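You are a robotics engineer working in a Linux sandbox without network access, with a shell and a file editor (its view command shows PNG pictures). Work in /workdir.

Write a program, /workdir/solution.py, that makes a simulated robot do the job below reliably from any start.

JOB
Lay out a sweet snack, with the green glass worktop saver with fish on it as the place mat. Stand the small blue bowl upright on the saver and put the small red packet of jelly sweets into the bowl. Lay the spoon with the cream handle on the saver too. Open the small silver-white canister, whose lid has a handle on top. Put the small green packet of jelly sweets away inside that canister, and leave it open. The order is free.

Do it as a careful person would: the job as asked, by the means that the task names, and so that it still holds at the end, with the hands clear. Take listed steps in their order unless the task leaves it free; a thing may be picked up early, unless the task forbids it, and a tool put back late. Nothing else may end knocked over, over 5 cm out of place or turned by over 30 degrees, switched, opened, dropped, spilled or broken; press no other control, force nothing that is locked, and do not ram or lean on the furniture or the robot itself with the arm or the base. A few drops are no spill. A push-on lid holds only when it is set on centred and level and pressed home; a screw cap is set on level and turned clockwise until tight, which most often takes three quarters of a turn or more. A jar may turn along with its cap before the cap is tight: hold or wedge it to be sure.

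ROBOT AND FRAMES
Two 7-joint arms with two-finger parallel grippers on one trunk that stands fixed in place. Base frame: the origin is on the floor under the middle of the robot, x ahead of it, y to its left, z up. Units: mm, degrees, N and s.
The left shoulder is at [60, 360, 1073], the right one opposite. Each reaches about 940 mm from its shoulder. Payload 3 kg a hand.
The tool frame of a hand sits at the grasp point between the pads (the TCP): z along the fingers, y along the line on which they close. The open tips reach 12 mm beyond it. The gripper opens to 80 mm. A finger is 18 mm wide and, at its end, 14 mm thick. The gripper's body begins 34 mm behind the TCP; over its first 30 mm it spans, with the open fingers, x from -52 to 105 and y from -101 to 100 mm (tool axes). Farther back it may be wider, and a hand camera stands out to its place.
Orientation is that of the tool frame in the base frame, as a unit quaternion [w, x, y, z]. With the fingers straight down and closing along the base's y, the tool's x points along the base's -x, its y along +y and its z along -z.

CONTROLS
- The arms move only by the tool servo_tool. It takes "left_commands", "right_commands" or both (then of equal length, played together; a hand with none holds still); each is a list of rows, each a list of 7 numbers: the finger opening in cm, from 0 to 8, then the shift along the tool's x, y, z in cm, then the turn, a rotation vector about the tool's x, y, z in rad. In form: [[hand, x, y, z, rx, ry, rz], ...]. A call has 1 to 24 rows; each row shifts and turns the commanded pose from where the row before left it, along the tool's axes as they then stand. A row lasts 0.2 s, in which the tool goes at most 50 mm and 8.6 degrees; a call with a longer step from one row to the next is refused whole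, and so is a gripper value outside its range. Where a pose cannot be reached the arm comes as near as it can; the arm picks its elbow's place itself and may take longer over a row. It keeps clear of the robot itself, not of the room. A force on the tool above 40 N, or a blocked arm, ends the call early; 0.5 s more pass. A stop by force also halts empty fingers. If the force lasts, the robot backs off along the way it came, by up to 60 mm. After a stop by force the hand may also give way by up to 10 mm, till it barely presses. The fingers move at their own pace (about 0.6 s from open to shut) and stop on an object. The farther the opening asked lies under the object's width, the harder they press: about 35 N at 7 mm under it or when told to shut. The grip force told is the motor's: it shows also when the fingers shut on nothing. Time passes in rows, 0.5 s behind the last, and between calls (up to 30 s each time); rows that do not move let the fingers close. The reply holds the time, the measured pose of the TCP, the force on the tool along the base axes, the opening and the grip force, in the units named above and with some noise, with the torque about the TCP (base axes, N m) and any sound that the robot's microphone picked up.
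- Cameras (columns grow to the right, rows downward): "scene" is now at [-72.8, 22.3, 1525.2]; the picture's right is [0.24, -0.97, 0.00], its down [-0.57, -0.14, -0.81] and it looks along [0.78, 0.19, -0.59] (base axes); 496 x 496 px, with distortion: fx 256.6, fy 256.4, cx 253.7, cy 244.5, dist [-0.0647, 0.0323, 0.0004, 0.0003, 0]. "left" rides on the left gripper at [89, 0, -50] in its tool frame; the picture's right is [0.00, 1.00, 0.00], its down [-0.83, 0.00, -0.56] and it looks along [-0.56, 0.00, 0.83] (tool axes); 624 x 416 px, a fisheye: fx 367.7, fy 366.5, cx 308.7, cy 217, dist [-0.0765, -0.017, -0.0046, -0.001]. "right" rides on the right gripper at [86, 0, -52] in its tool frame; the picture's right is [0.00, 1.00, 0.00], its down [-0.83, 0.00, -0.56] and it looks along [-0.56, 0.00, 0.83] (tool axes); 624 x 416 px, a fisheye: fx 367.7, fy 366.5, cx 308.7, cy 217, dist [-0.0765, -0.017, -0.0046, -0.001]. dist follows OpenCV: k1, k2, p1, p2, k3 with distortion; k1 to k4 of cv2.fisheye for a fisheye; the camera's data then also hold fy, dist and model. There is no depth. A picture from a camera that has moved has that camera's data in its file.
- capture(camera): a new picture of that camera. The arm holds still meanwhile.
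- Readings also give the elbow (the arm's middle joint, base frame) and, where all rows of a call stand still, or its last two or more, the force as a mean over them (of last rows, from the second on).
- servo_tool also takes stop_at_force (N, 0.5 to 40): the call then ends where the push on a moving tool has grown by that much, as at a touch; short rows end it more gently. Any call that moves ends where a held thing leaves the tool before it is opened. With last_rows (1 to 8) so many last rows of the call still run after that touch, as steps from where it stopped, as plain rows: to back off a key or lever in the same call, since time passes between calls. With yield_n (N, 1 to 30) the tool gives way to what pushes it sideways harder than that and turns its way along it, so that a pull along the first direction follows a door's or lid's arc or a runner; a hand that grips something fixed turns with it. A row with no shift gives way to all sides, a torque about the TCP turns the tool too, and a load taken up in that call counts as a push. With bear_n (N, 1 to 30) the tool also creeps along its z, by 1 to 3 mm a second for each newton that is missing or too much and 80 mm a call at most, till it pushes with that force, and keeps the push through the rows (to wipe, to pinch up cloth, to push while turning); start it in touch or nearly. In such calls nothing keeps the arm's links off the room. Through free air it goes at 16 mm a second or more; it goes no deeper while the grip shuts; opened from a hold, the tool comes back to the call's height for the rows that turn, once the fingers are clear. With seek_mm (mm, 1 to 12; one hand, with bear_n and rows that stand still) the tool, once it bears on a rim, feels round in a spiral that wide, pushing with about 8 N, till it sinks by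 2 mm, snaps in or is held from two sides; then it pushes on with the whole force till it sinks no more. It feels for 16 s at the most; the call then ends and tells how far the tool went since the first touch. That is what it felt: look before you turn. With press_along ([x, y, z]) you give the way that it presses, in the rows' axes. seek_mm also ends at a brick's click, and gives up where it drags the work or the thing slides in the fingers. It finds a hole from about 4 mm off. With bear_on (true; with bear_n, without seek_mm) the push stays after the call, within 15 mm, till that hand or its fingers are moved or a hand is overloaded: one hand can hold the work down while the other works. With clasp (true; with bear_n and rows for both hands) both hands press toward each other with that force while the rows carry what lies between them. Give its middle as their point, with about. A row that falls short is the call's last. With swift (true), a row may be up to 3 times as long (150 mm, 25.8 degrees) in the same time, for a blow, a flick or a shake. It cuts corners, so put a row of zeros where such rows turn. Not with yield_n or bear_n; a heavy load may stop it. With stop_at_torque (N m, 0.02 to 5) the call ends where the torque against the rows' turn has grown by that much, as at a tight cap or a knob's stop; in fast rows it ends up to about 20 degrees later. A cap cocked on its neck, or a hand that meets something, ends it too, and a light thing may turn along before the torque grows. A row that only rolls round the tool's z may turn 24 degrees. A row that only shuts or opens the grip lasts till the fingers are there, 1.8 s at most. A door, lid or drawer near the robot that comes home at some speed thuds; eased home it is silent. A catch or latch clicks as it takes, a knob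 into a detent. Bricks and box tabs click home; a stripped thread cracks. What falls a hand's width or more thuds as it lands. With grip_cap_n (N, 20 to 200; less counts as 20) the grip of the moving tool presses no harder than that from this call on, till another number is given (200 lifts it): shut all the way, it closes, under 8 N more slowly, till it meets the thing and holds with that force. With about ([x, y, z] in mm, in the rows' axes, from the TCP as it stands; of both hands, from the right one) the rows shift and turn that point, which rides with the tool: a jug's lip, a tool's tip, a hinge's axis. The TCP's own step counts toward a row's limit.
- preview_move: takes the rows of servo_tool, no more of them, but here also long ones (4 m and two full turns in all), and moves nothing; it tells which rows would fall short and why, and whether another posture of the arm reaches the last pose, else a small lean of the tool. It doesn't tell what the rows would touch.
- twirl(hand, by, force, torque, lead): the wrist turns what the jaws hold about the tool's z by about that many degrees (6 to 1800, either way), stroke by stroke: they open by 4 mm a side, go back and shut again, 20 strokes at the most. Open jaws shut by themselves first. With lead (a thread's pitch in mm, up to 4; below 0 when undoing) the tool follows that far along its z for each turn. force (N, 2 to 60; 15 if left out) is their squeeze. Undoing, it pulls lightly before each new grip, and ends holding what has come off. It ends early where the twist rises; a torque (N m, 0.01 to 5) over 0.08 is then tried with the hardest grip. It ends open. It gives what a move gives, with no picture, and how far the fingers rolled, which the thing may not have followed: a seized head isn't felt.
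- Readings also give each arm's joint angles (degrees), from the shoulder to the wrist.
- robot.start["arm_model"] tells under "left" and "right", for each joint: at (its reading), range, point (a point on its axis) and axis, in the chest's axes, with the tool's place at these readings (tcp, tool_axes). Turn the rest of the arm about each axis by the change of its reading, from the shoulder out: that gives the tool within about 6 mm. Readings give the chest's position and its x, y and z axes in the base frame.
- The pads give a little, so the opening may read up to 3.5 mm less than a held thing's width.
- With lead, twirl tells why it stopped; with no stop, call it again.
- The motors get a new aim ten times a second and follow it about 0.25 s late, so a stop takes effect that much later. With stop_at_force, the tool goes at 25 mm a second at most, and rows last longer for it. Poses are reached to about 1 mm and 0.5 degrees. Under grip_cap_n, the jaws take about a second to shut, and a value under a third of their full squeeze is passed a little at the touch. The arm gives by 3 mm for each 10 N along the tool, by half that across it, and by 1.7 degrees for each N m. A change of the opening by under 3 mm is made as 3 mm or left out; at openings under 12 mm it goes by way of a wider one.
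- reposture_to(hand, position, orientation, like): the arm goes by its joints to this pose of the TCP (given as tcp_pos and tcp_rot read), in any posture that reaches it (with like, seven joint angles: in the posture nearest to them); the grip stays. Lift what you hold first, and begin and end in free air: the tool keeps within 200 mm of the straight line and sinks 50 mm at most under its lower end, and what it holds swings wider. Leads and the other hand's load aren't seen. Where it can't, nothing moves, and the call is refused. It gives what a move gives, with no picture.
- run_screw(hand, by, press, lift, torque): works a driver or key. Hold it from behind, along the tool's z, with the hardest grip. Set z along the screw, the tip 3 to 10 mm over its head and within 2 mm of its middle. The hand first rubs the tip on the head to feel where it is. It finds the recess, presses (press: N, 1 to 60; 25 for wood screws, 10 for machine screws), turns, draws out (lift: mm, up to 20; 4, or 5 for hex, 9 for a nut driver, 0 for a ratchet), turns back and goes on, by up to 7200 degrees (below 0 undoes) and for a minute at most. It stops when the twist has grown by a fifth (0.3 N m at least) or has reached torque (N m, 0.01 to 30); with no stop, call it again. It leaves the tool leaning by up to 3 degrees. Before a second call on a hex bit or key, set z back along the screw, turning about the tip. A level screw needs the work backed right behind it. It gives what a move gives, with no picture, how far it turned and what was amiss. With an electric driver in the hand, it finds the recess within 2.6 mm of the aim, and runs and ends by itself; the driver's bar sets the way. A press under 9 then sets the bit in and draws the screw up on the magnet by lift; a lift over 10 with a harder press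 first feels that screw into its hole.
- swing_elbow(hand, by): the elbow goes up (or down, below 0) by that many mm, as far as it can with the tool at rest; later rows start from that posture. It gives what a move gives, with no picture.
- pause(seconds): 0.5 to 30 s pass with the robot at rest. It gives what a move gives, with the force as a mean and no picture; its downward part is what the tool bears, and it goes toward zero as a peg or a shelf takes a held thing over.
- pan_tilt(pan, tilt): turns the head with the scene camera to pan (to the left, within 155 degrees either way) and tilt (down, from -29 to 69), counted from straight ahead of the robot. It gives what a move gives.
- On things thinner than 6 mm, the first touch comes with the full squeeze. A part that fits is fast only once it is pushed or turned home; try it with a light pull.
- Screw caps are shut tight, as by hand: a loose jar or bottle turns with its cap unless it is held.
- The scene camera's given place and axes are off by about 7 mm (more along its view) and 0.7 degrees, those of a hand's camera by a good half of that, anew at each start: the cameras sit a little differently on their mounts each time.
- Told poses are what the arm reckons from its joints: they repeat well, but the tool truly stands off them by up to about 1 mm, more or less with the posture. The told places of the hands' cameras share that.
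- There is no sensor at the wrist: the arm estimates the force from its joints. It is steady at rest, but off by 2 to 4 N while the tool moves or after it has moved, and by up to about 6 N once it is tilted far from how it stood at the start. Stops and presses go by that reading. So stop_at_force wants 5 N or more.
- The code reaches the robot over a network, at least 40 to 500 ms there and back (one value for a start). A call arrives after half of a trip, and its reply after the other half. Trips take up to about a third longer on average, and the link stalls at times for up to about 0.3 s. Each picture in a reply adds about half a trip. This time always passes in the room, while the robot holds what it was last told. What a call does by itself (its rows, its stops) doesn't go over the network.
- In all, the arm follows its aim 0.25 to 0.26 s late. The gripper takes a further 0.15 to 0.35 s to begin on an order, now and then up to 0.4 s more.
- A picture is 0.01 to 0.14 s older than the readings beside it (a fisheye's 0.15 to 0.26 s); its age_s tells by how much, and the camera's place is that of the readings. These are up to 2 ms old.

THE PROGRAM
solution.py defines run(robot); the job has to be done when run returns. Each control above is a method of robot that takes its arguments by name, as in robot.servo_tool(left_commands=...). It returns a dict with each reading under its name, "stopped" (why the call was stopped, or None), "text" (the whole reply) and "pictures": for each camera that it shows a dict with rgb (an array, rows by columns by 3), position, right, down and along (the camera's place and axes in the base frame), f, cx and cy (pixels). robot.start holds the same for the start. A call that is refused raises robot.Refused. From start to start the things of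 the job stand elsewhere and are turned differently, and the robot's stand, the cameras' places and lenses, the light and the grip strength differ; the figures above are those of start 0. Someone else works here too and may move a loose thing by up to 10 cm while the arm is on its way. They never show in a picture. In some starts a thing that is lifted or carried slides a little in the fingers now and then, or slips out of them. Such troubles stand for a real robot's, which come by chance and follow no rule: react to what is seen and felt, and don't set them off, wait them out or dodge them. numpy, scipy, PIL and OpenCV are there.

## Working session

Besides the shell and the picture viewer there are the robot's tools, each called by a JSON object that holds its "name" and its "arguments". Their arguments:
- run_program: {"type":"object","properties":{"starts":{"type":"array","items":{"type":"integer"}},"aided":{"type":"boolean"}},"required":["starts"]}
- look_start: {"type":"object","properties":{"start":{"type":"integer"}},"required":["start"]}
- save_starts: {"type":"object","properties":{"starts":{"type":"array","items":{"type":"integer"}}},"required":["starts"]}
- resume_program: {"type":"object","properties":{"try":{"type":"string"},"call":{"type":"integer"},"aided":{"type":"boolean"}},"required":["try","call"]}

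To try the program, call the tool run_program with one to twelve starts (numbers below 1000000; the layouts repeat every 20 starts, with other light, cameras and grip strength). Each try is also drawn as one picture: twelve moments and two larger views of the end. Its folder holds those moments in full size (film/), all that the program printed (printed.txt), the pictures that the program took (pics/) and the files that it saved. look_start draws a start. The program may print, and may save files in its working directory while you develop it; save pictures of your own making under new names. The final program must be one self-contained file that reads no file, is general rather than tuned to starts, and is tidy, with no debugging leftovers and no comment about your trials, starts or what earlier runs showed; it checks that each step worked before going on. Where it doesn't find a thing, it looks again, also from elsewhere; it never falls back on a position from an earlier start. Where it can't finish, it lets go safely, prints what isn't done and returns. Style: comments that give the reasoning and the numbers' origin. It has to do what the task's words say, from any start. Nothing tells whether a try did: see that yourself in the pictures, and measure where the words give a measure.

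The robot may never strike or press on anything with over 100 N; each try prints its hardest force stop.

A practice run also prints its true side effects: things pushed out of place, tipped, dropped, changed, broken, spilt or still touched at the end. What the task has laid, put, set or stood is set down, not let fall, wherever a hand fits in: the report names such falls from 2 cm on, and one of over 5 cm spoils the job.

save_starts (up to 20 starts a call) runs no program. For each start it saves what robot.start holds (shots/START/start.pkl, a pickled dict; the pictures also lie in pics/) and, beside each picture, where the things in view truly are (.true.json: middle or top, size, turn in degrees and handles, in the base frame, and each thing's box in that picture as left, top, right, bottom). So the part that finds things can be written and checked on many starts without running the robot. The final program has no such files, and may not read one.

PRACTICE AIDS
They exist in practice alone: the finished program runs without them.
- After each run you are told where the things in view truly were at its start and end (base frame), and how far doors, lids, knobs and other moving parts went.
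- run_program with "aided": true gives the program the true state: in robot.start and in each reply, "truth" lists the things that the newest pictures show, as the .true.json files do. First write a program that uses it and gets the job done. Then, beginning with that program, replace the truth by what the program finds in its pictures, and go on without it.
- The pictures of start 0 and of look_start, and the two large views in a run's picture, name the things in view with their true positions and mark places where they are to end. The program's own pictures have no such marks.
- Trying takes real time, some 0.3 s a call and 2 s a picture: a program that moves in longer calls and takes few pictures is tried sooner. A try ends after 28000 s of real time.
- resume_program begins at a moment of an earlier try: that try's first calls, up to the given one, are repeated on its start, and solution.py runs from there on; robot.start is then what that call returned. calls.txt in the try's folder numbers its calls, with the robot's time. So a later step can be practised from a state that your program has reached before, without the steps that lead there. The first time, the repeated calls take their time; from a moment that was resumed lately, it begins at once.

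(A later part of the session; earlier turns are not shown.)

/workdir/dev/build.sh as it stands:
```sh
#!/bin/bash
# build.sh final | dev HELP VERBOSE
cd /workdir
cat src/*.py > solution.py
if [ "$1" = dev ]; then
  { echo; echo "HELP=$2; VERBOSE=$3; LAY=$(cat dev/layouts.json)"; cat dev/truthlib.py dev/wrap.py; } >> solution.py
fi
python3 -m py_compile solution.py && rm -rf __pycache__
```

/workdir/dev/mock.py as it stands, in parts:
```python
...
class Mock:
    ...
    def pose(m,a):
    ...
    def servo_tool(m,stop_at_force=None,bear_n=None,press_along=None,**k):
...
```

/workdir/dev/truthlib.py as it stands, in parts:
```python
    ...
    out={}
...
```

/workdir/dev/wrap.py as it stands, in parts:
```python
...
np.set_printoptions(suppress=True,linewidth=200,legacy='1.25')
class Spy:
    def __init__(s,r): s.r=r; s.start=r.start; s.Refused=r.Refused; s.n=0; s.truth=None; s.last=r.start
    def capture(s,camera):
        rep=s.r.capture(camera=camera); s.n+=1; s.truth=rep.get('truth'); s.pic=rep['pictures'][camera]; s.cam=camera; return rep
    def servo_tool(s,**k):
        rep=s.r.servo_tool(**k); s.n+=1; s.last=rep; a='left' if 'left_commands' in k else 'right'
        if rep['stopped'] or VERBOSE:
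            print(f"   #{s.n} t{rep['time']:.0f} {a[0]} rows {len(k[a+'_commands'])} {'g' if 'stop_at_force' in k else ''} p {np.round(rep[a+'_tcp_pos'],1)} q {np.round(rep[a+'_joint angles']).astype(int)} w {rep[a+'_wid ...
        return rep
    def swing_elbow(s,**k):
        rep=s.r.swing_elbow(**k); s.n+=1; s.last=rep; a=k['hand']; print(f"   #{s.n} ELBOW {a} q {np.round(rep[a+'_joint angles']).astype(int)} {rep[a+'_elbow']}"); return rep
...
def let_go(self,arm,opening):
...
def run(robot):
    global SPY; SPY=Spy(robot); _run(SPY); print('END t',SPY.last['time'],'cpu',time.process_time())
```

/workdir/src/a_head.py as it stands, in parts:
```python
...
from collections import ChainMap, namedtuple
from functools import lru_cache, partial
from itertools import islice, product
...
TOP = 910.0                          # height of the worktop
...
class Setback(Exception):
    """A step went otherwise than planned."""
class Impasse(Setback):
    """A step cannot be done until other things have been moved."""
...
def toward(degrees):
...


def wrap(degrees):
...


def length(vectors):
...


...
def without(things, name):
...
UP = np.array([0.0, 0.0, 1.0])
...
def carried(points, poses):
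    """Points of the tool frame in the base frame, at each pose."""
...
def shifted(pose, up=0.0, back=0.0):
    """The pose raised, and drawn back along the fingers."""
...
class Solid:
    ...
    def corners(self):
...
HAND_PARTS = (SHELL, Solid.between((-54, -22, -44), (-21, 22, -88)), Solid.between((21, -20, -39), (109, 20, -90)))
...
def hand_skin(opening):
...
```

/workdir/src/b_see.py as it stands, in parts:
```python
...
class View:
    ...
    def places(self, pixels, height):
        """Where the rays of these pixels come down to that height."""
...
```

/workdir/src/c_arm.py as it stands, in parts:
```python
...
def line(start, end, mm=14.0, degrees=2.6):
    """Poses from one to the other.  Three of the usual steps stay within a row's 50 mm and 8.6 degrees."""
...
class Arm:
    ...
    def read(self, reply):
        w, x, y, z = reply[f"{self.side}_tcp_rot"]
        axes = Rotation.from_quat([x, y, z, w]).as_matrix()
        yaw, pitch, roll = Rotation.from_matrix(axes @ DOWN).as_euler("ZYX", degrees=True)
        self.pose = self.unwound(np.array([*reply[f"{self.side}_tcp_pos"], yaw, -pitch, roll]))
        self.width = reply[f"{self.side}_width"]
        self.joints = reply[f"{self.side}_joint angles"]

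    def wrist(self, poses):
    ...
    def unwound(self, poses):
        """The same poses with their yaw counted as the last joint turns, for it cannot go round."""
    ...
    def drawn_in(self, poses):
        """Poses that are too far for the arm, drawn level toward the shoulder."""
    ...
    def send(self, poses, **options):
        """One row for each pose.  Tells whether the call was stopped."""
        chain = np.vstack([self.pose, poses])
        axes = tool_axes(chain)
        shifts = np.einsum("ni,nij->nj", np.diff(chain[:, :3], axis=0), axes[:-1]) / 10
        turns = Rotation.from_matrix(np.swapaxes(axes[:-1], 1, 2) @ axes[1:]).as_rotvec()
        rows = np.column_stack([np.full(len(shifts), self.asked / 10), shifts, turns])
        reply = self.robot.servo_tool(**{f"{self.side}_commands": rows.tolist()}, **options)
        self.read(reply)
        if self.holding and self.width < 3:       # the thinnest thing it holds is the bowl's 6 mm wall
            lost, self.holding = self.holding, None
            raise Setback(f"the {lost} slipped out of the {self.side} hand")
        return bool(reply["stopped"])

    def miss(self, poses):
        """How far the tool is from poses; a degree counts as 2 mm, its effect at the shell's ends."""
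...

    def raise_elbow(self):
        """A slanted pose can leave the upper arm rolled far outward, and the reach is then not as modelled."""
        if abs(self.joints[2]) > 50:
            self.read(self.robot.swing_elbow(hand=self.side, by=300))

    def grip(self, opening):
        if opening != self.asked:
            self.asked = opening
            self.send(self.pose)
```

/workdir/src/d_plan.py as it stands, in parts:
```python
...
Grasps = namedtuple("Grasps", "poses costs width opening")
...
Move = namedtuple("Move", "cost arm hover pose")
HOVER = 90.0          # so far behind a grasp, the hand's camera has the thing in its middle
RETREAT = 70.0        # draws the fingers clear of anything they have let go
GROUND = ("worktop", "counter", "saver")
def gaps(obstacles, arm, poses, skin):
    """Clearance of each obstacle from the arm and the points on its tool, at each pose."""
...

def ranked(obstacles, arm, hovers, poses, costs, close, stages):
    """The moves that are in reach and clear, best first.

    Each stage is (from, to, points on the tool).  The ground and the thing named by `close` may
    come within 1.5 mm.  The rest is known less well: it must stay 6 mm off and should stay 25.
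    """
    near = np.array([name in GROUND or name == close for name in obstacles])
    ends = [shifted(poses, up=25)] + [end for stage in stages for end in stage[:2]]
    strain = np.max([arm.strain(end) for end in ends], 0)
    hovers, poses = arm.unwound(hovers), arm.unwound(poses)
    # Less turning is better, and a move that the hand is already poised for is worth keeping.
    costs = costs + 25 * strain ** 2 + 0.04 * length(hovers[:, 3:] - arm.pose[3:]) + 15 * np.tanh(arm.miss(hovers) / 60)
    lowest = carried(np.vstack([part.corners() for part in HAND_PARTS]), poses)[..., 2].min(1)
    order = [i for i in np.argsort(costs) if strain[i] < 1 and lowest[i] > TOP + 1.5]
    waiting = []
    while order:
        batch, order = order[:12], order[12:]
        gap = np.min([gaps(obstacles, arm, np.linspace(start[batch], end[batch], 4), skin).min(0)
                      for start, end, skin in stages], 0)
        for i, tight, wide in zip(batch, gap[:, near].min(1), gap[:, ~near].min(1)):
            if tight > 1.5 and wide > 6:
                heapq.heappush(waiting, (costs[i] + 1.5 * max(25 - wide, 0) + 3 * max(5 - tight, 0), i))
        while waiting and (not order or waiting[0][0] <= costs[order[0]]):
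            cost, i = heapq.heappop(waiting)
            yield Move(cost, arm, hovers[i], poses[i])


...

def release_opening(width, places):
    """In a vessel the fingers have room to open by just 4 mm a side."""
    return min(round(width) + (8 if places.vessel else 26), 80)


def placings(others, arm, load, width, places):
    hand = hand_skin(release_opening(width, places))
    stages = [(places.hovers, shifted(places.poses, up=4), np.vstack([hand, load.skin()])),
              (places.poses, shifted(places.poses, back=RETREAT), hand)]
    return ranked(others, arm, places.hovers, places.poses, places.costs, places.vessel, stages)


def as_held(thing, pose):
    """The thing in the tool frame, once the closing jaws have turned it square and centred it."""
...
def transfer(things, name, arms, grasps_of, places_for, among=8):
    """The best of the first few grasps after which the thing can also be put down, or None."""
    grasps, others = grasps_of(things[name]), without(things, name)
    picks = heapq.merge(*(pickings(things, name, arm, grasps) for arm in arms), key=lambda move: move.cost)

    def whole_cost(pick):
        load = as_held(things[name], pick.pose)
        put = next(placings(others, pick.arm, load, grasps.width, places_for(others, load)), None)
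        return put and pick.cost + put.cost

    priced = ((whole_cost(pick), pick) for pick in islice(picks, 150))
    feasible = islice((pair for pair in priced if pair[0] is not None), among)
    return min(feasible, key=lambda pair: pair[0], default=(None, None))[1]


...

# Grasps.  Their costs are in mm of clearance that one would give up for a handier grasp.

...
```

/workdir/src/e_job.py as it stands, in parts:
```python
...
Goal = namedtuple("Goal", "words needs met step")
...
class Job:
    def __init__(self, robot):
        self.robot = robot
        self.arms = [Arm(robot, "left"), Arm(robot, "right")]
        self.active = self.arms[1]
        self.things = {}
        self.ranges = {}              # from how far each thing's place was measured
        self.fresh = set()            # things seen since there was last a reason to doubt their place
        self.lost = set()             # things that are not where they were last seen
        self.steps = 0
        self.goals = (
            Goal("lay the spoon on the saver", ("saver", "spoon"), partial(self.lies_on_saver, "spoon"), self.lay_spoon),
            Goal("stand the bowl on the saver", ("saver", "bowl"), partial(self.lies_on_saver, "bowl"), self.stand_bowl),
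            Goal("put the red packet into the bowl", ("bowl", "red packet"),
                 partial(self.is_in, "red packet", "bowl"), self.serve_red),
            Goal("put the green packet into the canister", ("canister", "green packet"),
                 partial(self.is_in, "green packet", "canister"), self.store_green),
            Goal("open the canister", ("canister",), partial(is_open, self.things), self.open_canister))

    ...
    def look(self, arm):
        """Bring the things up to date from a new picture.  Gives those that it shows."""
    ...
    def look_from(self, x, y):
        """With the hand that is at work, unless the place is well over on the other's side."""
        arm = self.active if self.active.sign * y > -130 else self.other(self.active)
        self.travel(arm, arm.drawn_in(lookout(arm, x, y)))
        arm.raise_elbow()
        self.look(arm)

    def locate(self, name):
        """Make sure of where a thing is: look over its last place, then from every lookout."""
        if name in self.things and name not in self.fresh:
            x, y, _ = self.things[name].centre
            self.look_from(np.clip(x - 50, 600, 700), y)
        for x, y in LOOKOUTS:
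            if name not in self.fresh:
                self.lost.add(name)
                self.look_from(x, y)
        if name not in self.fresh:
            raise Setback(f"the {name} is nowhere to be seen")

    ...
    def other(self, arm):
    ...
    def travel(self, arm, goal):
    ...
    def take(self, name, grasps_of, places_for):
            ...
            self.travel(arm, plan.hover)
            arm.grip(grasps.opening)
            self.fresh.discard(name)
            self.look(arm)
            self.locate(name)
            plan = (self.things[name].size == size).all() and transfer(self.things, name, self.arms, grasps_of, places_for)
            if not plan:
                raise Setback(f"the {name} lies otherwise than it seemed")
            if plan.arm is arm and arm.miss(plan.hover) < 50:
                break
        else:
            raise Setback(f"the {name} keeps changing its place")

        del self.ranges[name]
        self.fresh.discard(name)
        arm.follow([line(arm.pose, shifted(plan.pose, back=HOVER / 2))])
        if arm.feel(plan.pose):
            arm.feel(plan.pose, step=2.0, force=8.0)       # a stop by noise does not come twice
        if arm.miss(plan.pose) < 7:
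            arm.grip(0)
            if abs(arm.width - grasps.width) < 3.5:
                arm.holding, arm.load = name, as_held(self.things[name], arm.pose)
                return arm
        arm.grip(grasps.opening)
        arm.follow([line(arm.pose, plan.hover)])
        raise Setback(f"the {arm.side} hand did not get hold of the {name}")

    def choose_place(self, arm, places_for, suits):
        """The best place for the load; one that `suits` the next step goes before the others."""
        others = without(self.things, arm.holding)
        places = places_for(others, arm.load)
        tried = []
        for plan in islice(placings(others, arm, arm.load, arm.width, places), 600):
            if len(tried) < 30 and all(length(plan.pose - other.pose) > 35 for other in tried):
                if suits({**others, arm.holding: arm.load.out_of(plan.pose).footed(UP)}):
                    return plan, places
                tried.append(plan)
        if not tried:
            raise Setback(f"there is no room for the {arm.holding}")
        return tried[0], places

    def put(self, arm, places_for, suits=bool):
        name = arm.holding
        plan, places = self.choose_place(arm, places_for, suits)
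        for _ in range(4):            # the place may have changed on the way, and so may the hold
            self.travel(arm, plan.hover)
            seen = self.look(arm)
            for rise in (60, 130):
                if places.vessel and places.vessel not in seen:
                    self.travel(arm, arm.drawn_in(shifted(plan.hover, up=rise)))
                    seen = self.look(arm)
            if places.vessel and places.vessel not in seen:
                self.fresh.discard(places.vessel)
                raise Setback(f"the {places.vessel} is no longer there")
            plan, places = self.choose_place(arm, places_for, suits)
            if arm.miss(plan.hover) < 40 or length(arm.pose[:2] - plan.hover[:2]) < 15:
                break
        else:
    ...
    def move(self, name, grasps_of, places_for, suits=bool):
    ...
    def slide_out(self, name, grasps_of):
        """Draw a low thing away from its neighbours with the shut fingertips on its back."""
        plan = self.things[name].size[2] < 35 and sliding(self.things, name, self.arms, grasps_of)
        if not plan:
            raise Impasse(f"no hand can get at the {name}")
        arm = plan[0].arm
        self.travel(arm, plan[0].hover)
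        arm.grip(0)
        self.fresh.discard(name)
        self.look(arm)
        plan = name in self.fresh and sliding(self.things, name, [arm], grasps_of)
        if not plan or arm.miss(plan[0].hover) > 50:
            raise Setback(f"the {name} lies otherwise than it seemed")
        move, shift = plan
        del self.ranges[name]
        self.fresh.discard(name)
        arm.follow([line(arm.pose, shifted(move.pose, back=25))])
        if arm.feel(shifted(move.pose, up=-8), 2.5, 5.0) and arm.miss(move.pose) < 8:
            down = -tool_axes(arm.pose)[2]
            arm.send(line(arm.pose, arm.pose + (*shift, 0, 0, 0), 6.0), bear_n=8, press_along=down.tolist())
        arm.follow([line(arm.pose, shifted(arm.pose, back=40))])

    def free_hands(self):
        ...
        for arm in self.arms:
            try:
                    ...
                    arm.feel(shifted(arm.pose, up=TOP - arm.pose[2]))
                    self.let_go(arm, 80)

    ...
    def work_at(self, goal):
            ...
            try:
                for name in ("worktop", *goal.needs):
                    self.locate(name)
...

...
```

```bash
cd /workdir; cat > dev/ed.py <<'E'
def sub(f,a,b,n=1):
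    s=open(f).read(); assert s.count(a)>=1,(f,a); open(f,'w').write(s.replace(a,b) if n==0 else s.replace(a,b,n))
def between(f,a,b,new):
    s=open(f).read(); i=s.index(a); j=s.index(b,i); open(f,'w').write(s[:i]+new+s[j:])
H,S,A,P,J=[f'/workdir/src/{x}.py' for x in('a_head','b_see','c_arm','d_plan','e_job')]
E
python3 - <<'E'
exec(open('/workdir/dev/ed.py').read())
# arm
sub(A,'''        self.joints = reply[f"{self.side}_joint angles"]
''','''        self.reply = reply
''')
sub(A,'''        if self.holding and self.width < 3:       # the thinnest thing it holds is the bowl's 6 mm wall
''','''        # The thinnest thing that it holds is the bowl's 6 mm wall.
        if self.holding and (self.width < 3 or "left the tool" in (reply["stopped"] or "")):
''')
between(A,'    def raise_elbow','    def grip(','''    def unwind(self):
        """With the upper arm upright, the first and third joints can wind up against each other."""
        position, orientation, joints = (self.reply[f"{self.side}_{key}"] for key in ("tcp_pos", "tcp_rot", "joint angles"))
        if max(abs(joints[0]), abs(joints[2])) > 70:
            with suppress(self.robot.Refused):    # it can work on as it is, with a little less reach
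                self.read(self.robot.reposture_to(hand=self.side, position=position, orientation=orientation,
                                                  like=[0, 0, 0, *joints[3:]]))

''')
sub(H,'from functools','from contextlib import suppress\nfrom functools')
sub(J,'''        arm.raise_elbow()
        self.look(arm)''','''        arm.unwind()
        self.look(arm)''')
sub(J,'''            arm.raise_elbow()
''','')
# planner
between(P,'def ranked(','def release_opening','''def ranked(obstacles, arm, hovers, poses, costs, close, stages, loaded=False):
    """The moves that are in reach and clear, best first.

    Each stage is (from, to, points on the tool).  The ground and the thing named by `close` may
    come within 1.5 mm.  The rest is known less well: it must stay 7 mm off and should stay 25.
    A move that is under way may use up a reserve, or a closer look would often overturn it.
    """
    near = np.array([name in GROUND or name == close for name in obstacles])
    ends = [shifted(poses, up=25)] + [end for stage in stages for end in stage[:2]]
    strain = np.max([arm.strain(end) for end in ends], 0)
    hovers, poses = arm.unwound(hovers), arm.unwound(poses)
    under_way = (arm.miss(hovers) < POISED) | loaded
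    # Less turning is better, and a move that the hand is already poised for is worth keeping.
    costs = costs + 25 * strain ** 2 + 0.04 * length(hovers[:, 3:] - arm.pose[3:]) + 15 * np.tanh(arm.miss(hovers) / 60)
    lowest = carried(np.vstack([part.corners() for part in HAND_PARTS]), poses)[..., 2].min(1)
    order = np.argsort(costs)
    order = order[((strain < 0.94 + 0.14 * under_way) & (lowest > TOP + 1.5))[order]]
    waiting = []
    while len(order):
        batch, order = order[:12], order[12:]
        gap = np.min([gaps(obstacles, arm, np.linspace(start[batch], end[batch], 4), skin).min(0)
                      for start, end, skin in stages], 0)
        for i, tight, wide in zip(batch, gap[:, near].min(1), gap[:, ~near].min(1)):
            if tight > 1.5 and wide > 7 - 3 * under_way[i]:
                heapq.heappush(waiting, (costs[i] + 1.5 * max(25 - wide, 0) + 3 * max(5 - tight, 0), i))
        while waiting and (not len(order) or waiting[0][0] <= costs[order[0]]):
            cost, i = heapq.heappop(waiting)
            yield Move(cost, arm, hovers[i], poses[i])


def leaves_freely(obstacles, arm, leg, skin):
    """Whether a leg that starts in a tight spot touches nothing on its way out."""
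    gap = gaps(obstacles, arm, leg, skin)
    return (gap >= np.minimum(gap[0] - 1.5, 1.5)).all()


def pickings(things, name, arm, grasps):
    hovers = shifted(grasps.poses, back=HOVER)
    # The outlines of lid and spoon are wider than knob and handle, and would seem in their own way.
    obstacles = without(things, name) if name in ("lid", "spoon") else things
    stages = [(hovers, grasps.poses, hand_skin(grasps.opening))]
    return ranked(obstacles, arm, hovers, grasps.poses, grasps.costs, name, stages)


''')
sub(P,'places.costs, places.vessel, stages)','places.costs, places.vessel, stages, load is arm.load)')
sub(P,'''RETREAT = 70.0''','''POISED = 50.0         # within this of that pose, its picture is exact enough to grasp by
RETREAT = 70.0''')
between(P,'    def whole_cost(pick):','# Grasps.  Their','''    puts = {}

    def whole_cost(pick):
        arm, load = pick.arm, as_held(things[name], pick.pose)
        hold = (arm, *(load.centre / 4).round(), *(10 * load.axes[:, 2]).round())     # many grasps hold it alike
        if hold not in puts and len(puts) < 40:
            puts[hold] = next(placings(others, arm, load, grasps.width, places_for(others, load)), None)
        lift = arm.drawn_in(line(pick.pose, shifted(pick.pose, up=160)))
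        if puts.get(hold) and leaves_freely(others, arm, lift, np.vstack([hand_skin(round(grasps.width)), load.skin()])):
            return pick.cost + puts[hold].cost
        return None

    priced = ((whole_cost(pick), pick) for pick in islice(picks, 150))
    feasible = islice((pair for pair in priced if pair[0] is not None), among)
    return min(feasible, key=lambda pair: pair[0], default=(None, None))[1]


def route(things, arm, goal):
    """Legs of the lowest clear way to a pose: up, across and down.  Low, so that a slip is harmless."""
    goal = arm.unwound(goal)
    obstacles, skin = without(things, arm.holding), arm.skin()
    margin = np.array([12 if name in GROUND else 18 for name in obstacles])
    for height in np.arange(min(arm.pose[2], goal[2]), 1330, 12):
        ends = [shifted(end, up=max(height - end[2], 0)) for end in (arm.pose, goal)]
        rise, cross, sink = (arm.drawn_in(line(a, b)) for a, b in zip([arm.pose, *ends], [*ends, goal]))
        clear = not obstacles or ((gaps(obstacles, arm, cross, skin) > margin).all()
                                  and all(leaves_freely(obstacles, arm, leg, skin) for leg in (rise, sink[::-1])))
        if clear and arm.strain(cross).max() < 1.4:
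            return [leg for leg in (rise, cross, sink) if length(leg[-1] - leg[0]) > 0.1]
    raise Setback(f"there is no clear way for the {arm.side} arm")


''')
sub(P,'''key=lambda move: move.cost)

    puts = {}''','''key=lambda move: move.cost)
    puts = {}''')
# job
sub(J,'raise Setback(f"the {name} is nowhere','raise Impasse(f"the {name} is nowhere')
sub(J,'arm.miss(plan.hover) < 50','arm.miss(plan.hover) < POISED')
sub(J,'arm.miss(plan[0].hover) > 50','arm.miss(plan[0].hover) > POISED')
sub(J,'if abs(arm.width - grasps.width) < 3.5:','if -3.5 < arm.width - grasps.width < 3.5 + grasps.width / 20:     # a packet may still sit askew')
sub(J,'''        tried = []
''','''        tried, enough = [], time.process_time() + 20
''')
sub(J,'''            if len(tried) < 30 and all(''','''            if tried and time.process_time() > enough:
                break
            if all(''')
between(J,'            for rise in (60, 130):','            if places.vessel and places.vessel not in seen:\n                self.fresh','''            for back, up in ((70, 30), (110, 120)):       # from here the load hides less of the vessel
                if places.vessel and places.vessel not in seen:
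                    self.travel(arm, arm.drawn_in(plan.hover + (*(up * UP - back * toward(plan.hover[3])), 0, 0, 0)))
                    seen = self.look(arm)
''')
sub(J,'self.let_go(arm, 80)','self.let_go(arm, min(arm.width + 8, 80))')
sub(J,'''                for name in ("worktop", *goal.needs):''','''                for name in ("worktop", "canister", *goal.needs):     # the canister is tall enough to be hit''')
sub(J,'Goal("put the green packet into the canister", ("canister", "green packet"),','Goal("put the green packet into the canister", ("green packet",),')
sub(J,'Goal("open the canister", ("canister",),','Goal("open the canister", (),')
E
python3 - <<'E'
exec(open('/workdir/dev/ed.py').read())
W='/workdir/dev/wrap.py'
between(W,'    def swing_elbow','_sight=','''    def reposture_to(s,**k):
        a=k['hand']
        try: rep=s.r.reposture_to(**k)
        except s.Refused as e: print('   REFUSED',e); raise
        s.n+=1; s.last=rep; print(f"   #{s.n} t{rep['time']:.0f} REPOSTURE {a} q {np.round(rep[a+'_joint angles']).astype(int)} {rep[a+'_tcp_pos']} {rep['stopped']}"); return rep
''')
sub(W,"        rep=s.r.servo_tool(**k);","        if s.last['time']>650 or time.process_time()>600: raise GiveUp\n        rep=s.r.servo_tool(**k);")
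sub(W,'class Spy:','class GiveUp(Exception): pass\nclass Spy:')
sub(W,"SPY=Spy(robot); _run(SPY); print","SPY=Spy(robot)\n    with suppress(GiveUp): _run(SPY)\n    print")
E
(timeout 560 python3 dev/mock.py 0 1 2 3 4 5 6 7 8 9 > /tmp/m1.txt 2>&1 &) ; timeout 560 python3 dev/mock.py 10 11 12 13 14 15 16 17 18 19 > /tmp/m2.txt 2>&1; sleep 25; grep -h -v '^   ' /tmp/m1.txt /tmp/m2.txt; grep -h -B1 'green.*fall [2-9][0-9]' /tmp/m1.txt /tmp/m2.txt | grep put
```

```text
== 0 None unmet [] sim 209s calls 84 pics 21 cpu 26s takes 6
== 1 None unmet [] sim 222s calls 91 pics 24 cpu 24s takes 7
== 2 None unmet [] sim 213s calls 83 pics 21 cpu 11s takes 6
== 3 None unmet [] sim 197s calls 81 pics 21 cpu 12s takes 6
== 4 None unmet [] sim 203s calls 82 pics 21 cpu 20s takes 6
== 5 None unmet [] sim 234s calls 89 pics 21 cpu 11s takes 6
Setback: there is no handy place for the red packet.
== 6 None unmet [] sim 310s calls 122 pics 29 cpu 67s takes 8
== 7 None unmet [] sim 249s calls 98 pics 24 cpu 17s takes 7
== 8 None unmet [] sim 237s calls 95 pics 24 cpu 16s takes 7
== 9 None unmet [] sim 238s calls 92 pics 21 cpu 14s takes 6
== 10 None unmet [] sim 211s calls 84 pics 21 cpu 17s takes 6
== 11 None unmet [] sim 231s calls 94 pics 24 cpu 23s takes 7
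== 12 None unmet [] sim 263s calls 103 pics 24 cpu 20s takes 7
== 13 None unmet [] sim 208s calls 82 pics 21 cpu 16s takes 6
== 14 None unmet [] sim 259s calls 105 pics 26 cpu 23s takes 7
== 15 None unmet [] sim 269s calls 108 pics 27 cpu 18s takes 8
== 16 None unmet [] sim 242s calls 98 pics 24 cpu 18s takes 7
Setback: there is no handy place for the green packet.
== 17 None unmet [] sim 253s calls 99 pics 24 cpu 22s takes 7
== 18 None unmet [] sim 204s calls 82 pics 21 cpu 22s takes 6
== 19 None unmet [] sim 197s calls 81 pics 21 cpu 20s takes 6
   put green packet r [ 815.  -54. 1024.   10.   22.    0.] fall 32
   put green packet r [ 891.  -90. 1032.   20.   34.   -0.] fall 40
   put green packet l [ 826.   -1. 1032.  -20.   34.   -0.] fall 40
   put green packet r [ 924. -101. 1035.   20.   40.    0.] fall 43
   put green packet r [ 796. -173. 1017.   -0.    8.    0.] fall 25
   put green packet r [ 899.  -62. 1032.   20.   34.    0.] fall 40
   put green packet r [ 726.   16. 1017.   20.    8.    0.] fall 25
   put green packet r [ 811. -184. 1017.   10.    8.    0.] fall 25
   put green packet r [ 888.  -43. 1035.   20.   40.    0.] fall 43
   put green packet l [ 762.   39. 1017.  -20.    8.   -0.] fall 25
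   put green packet r [ 840.  -43. 1028.   20.   28.    0.] fall 36
   put green packet l [ 904.   41. 1035.  -20.   40.    0.] fall 43
   put green packet r [ 819.  -59. 1024.   10.   22.    0.] fall 32
   put green packet r [ 883.   -6. 1035.   20.   40.   -0.] fall 43
   put green packet l [ 804.    6. 1024.  -20.   22.    0.] fall 32
   put green packet l [ 871.   71. 1032.  -20.   34.   -0.] fall 40
   put green packet r [ 814. -166. 1024.    0.   22.   -0.] fall 32
   put green packet r [ 763.  -77. 1017.   10.    8.   -0.] fall 25
   put green packet r [ 850.  -28. 1032.   20.   34.    0.] fall 40
   put green packet l [ 855.   14. 1032.  -20.   34.   -0.] fall 40
```

```bash
cd /workdir; dev/build.sh dev 0 1
```

```text
(no output)
```

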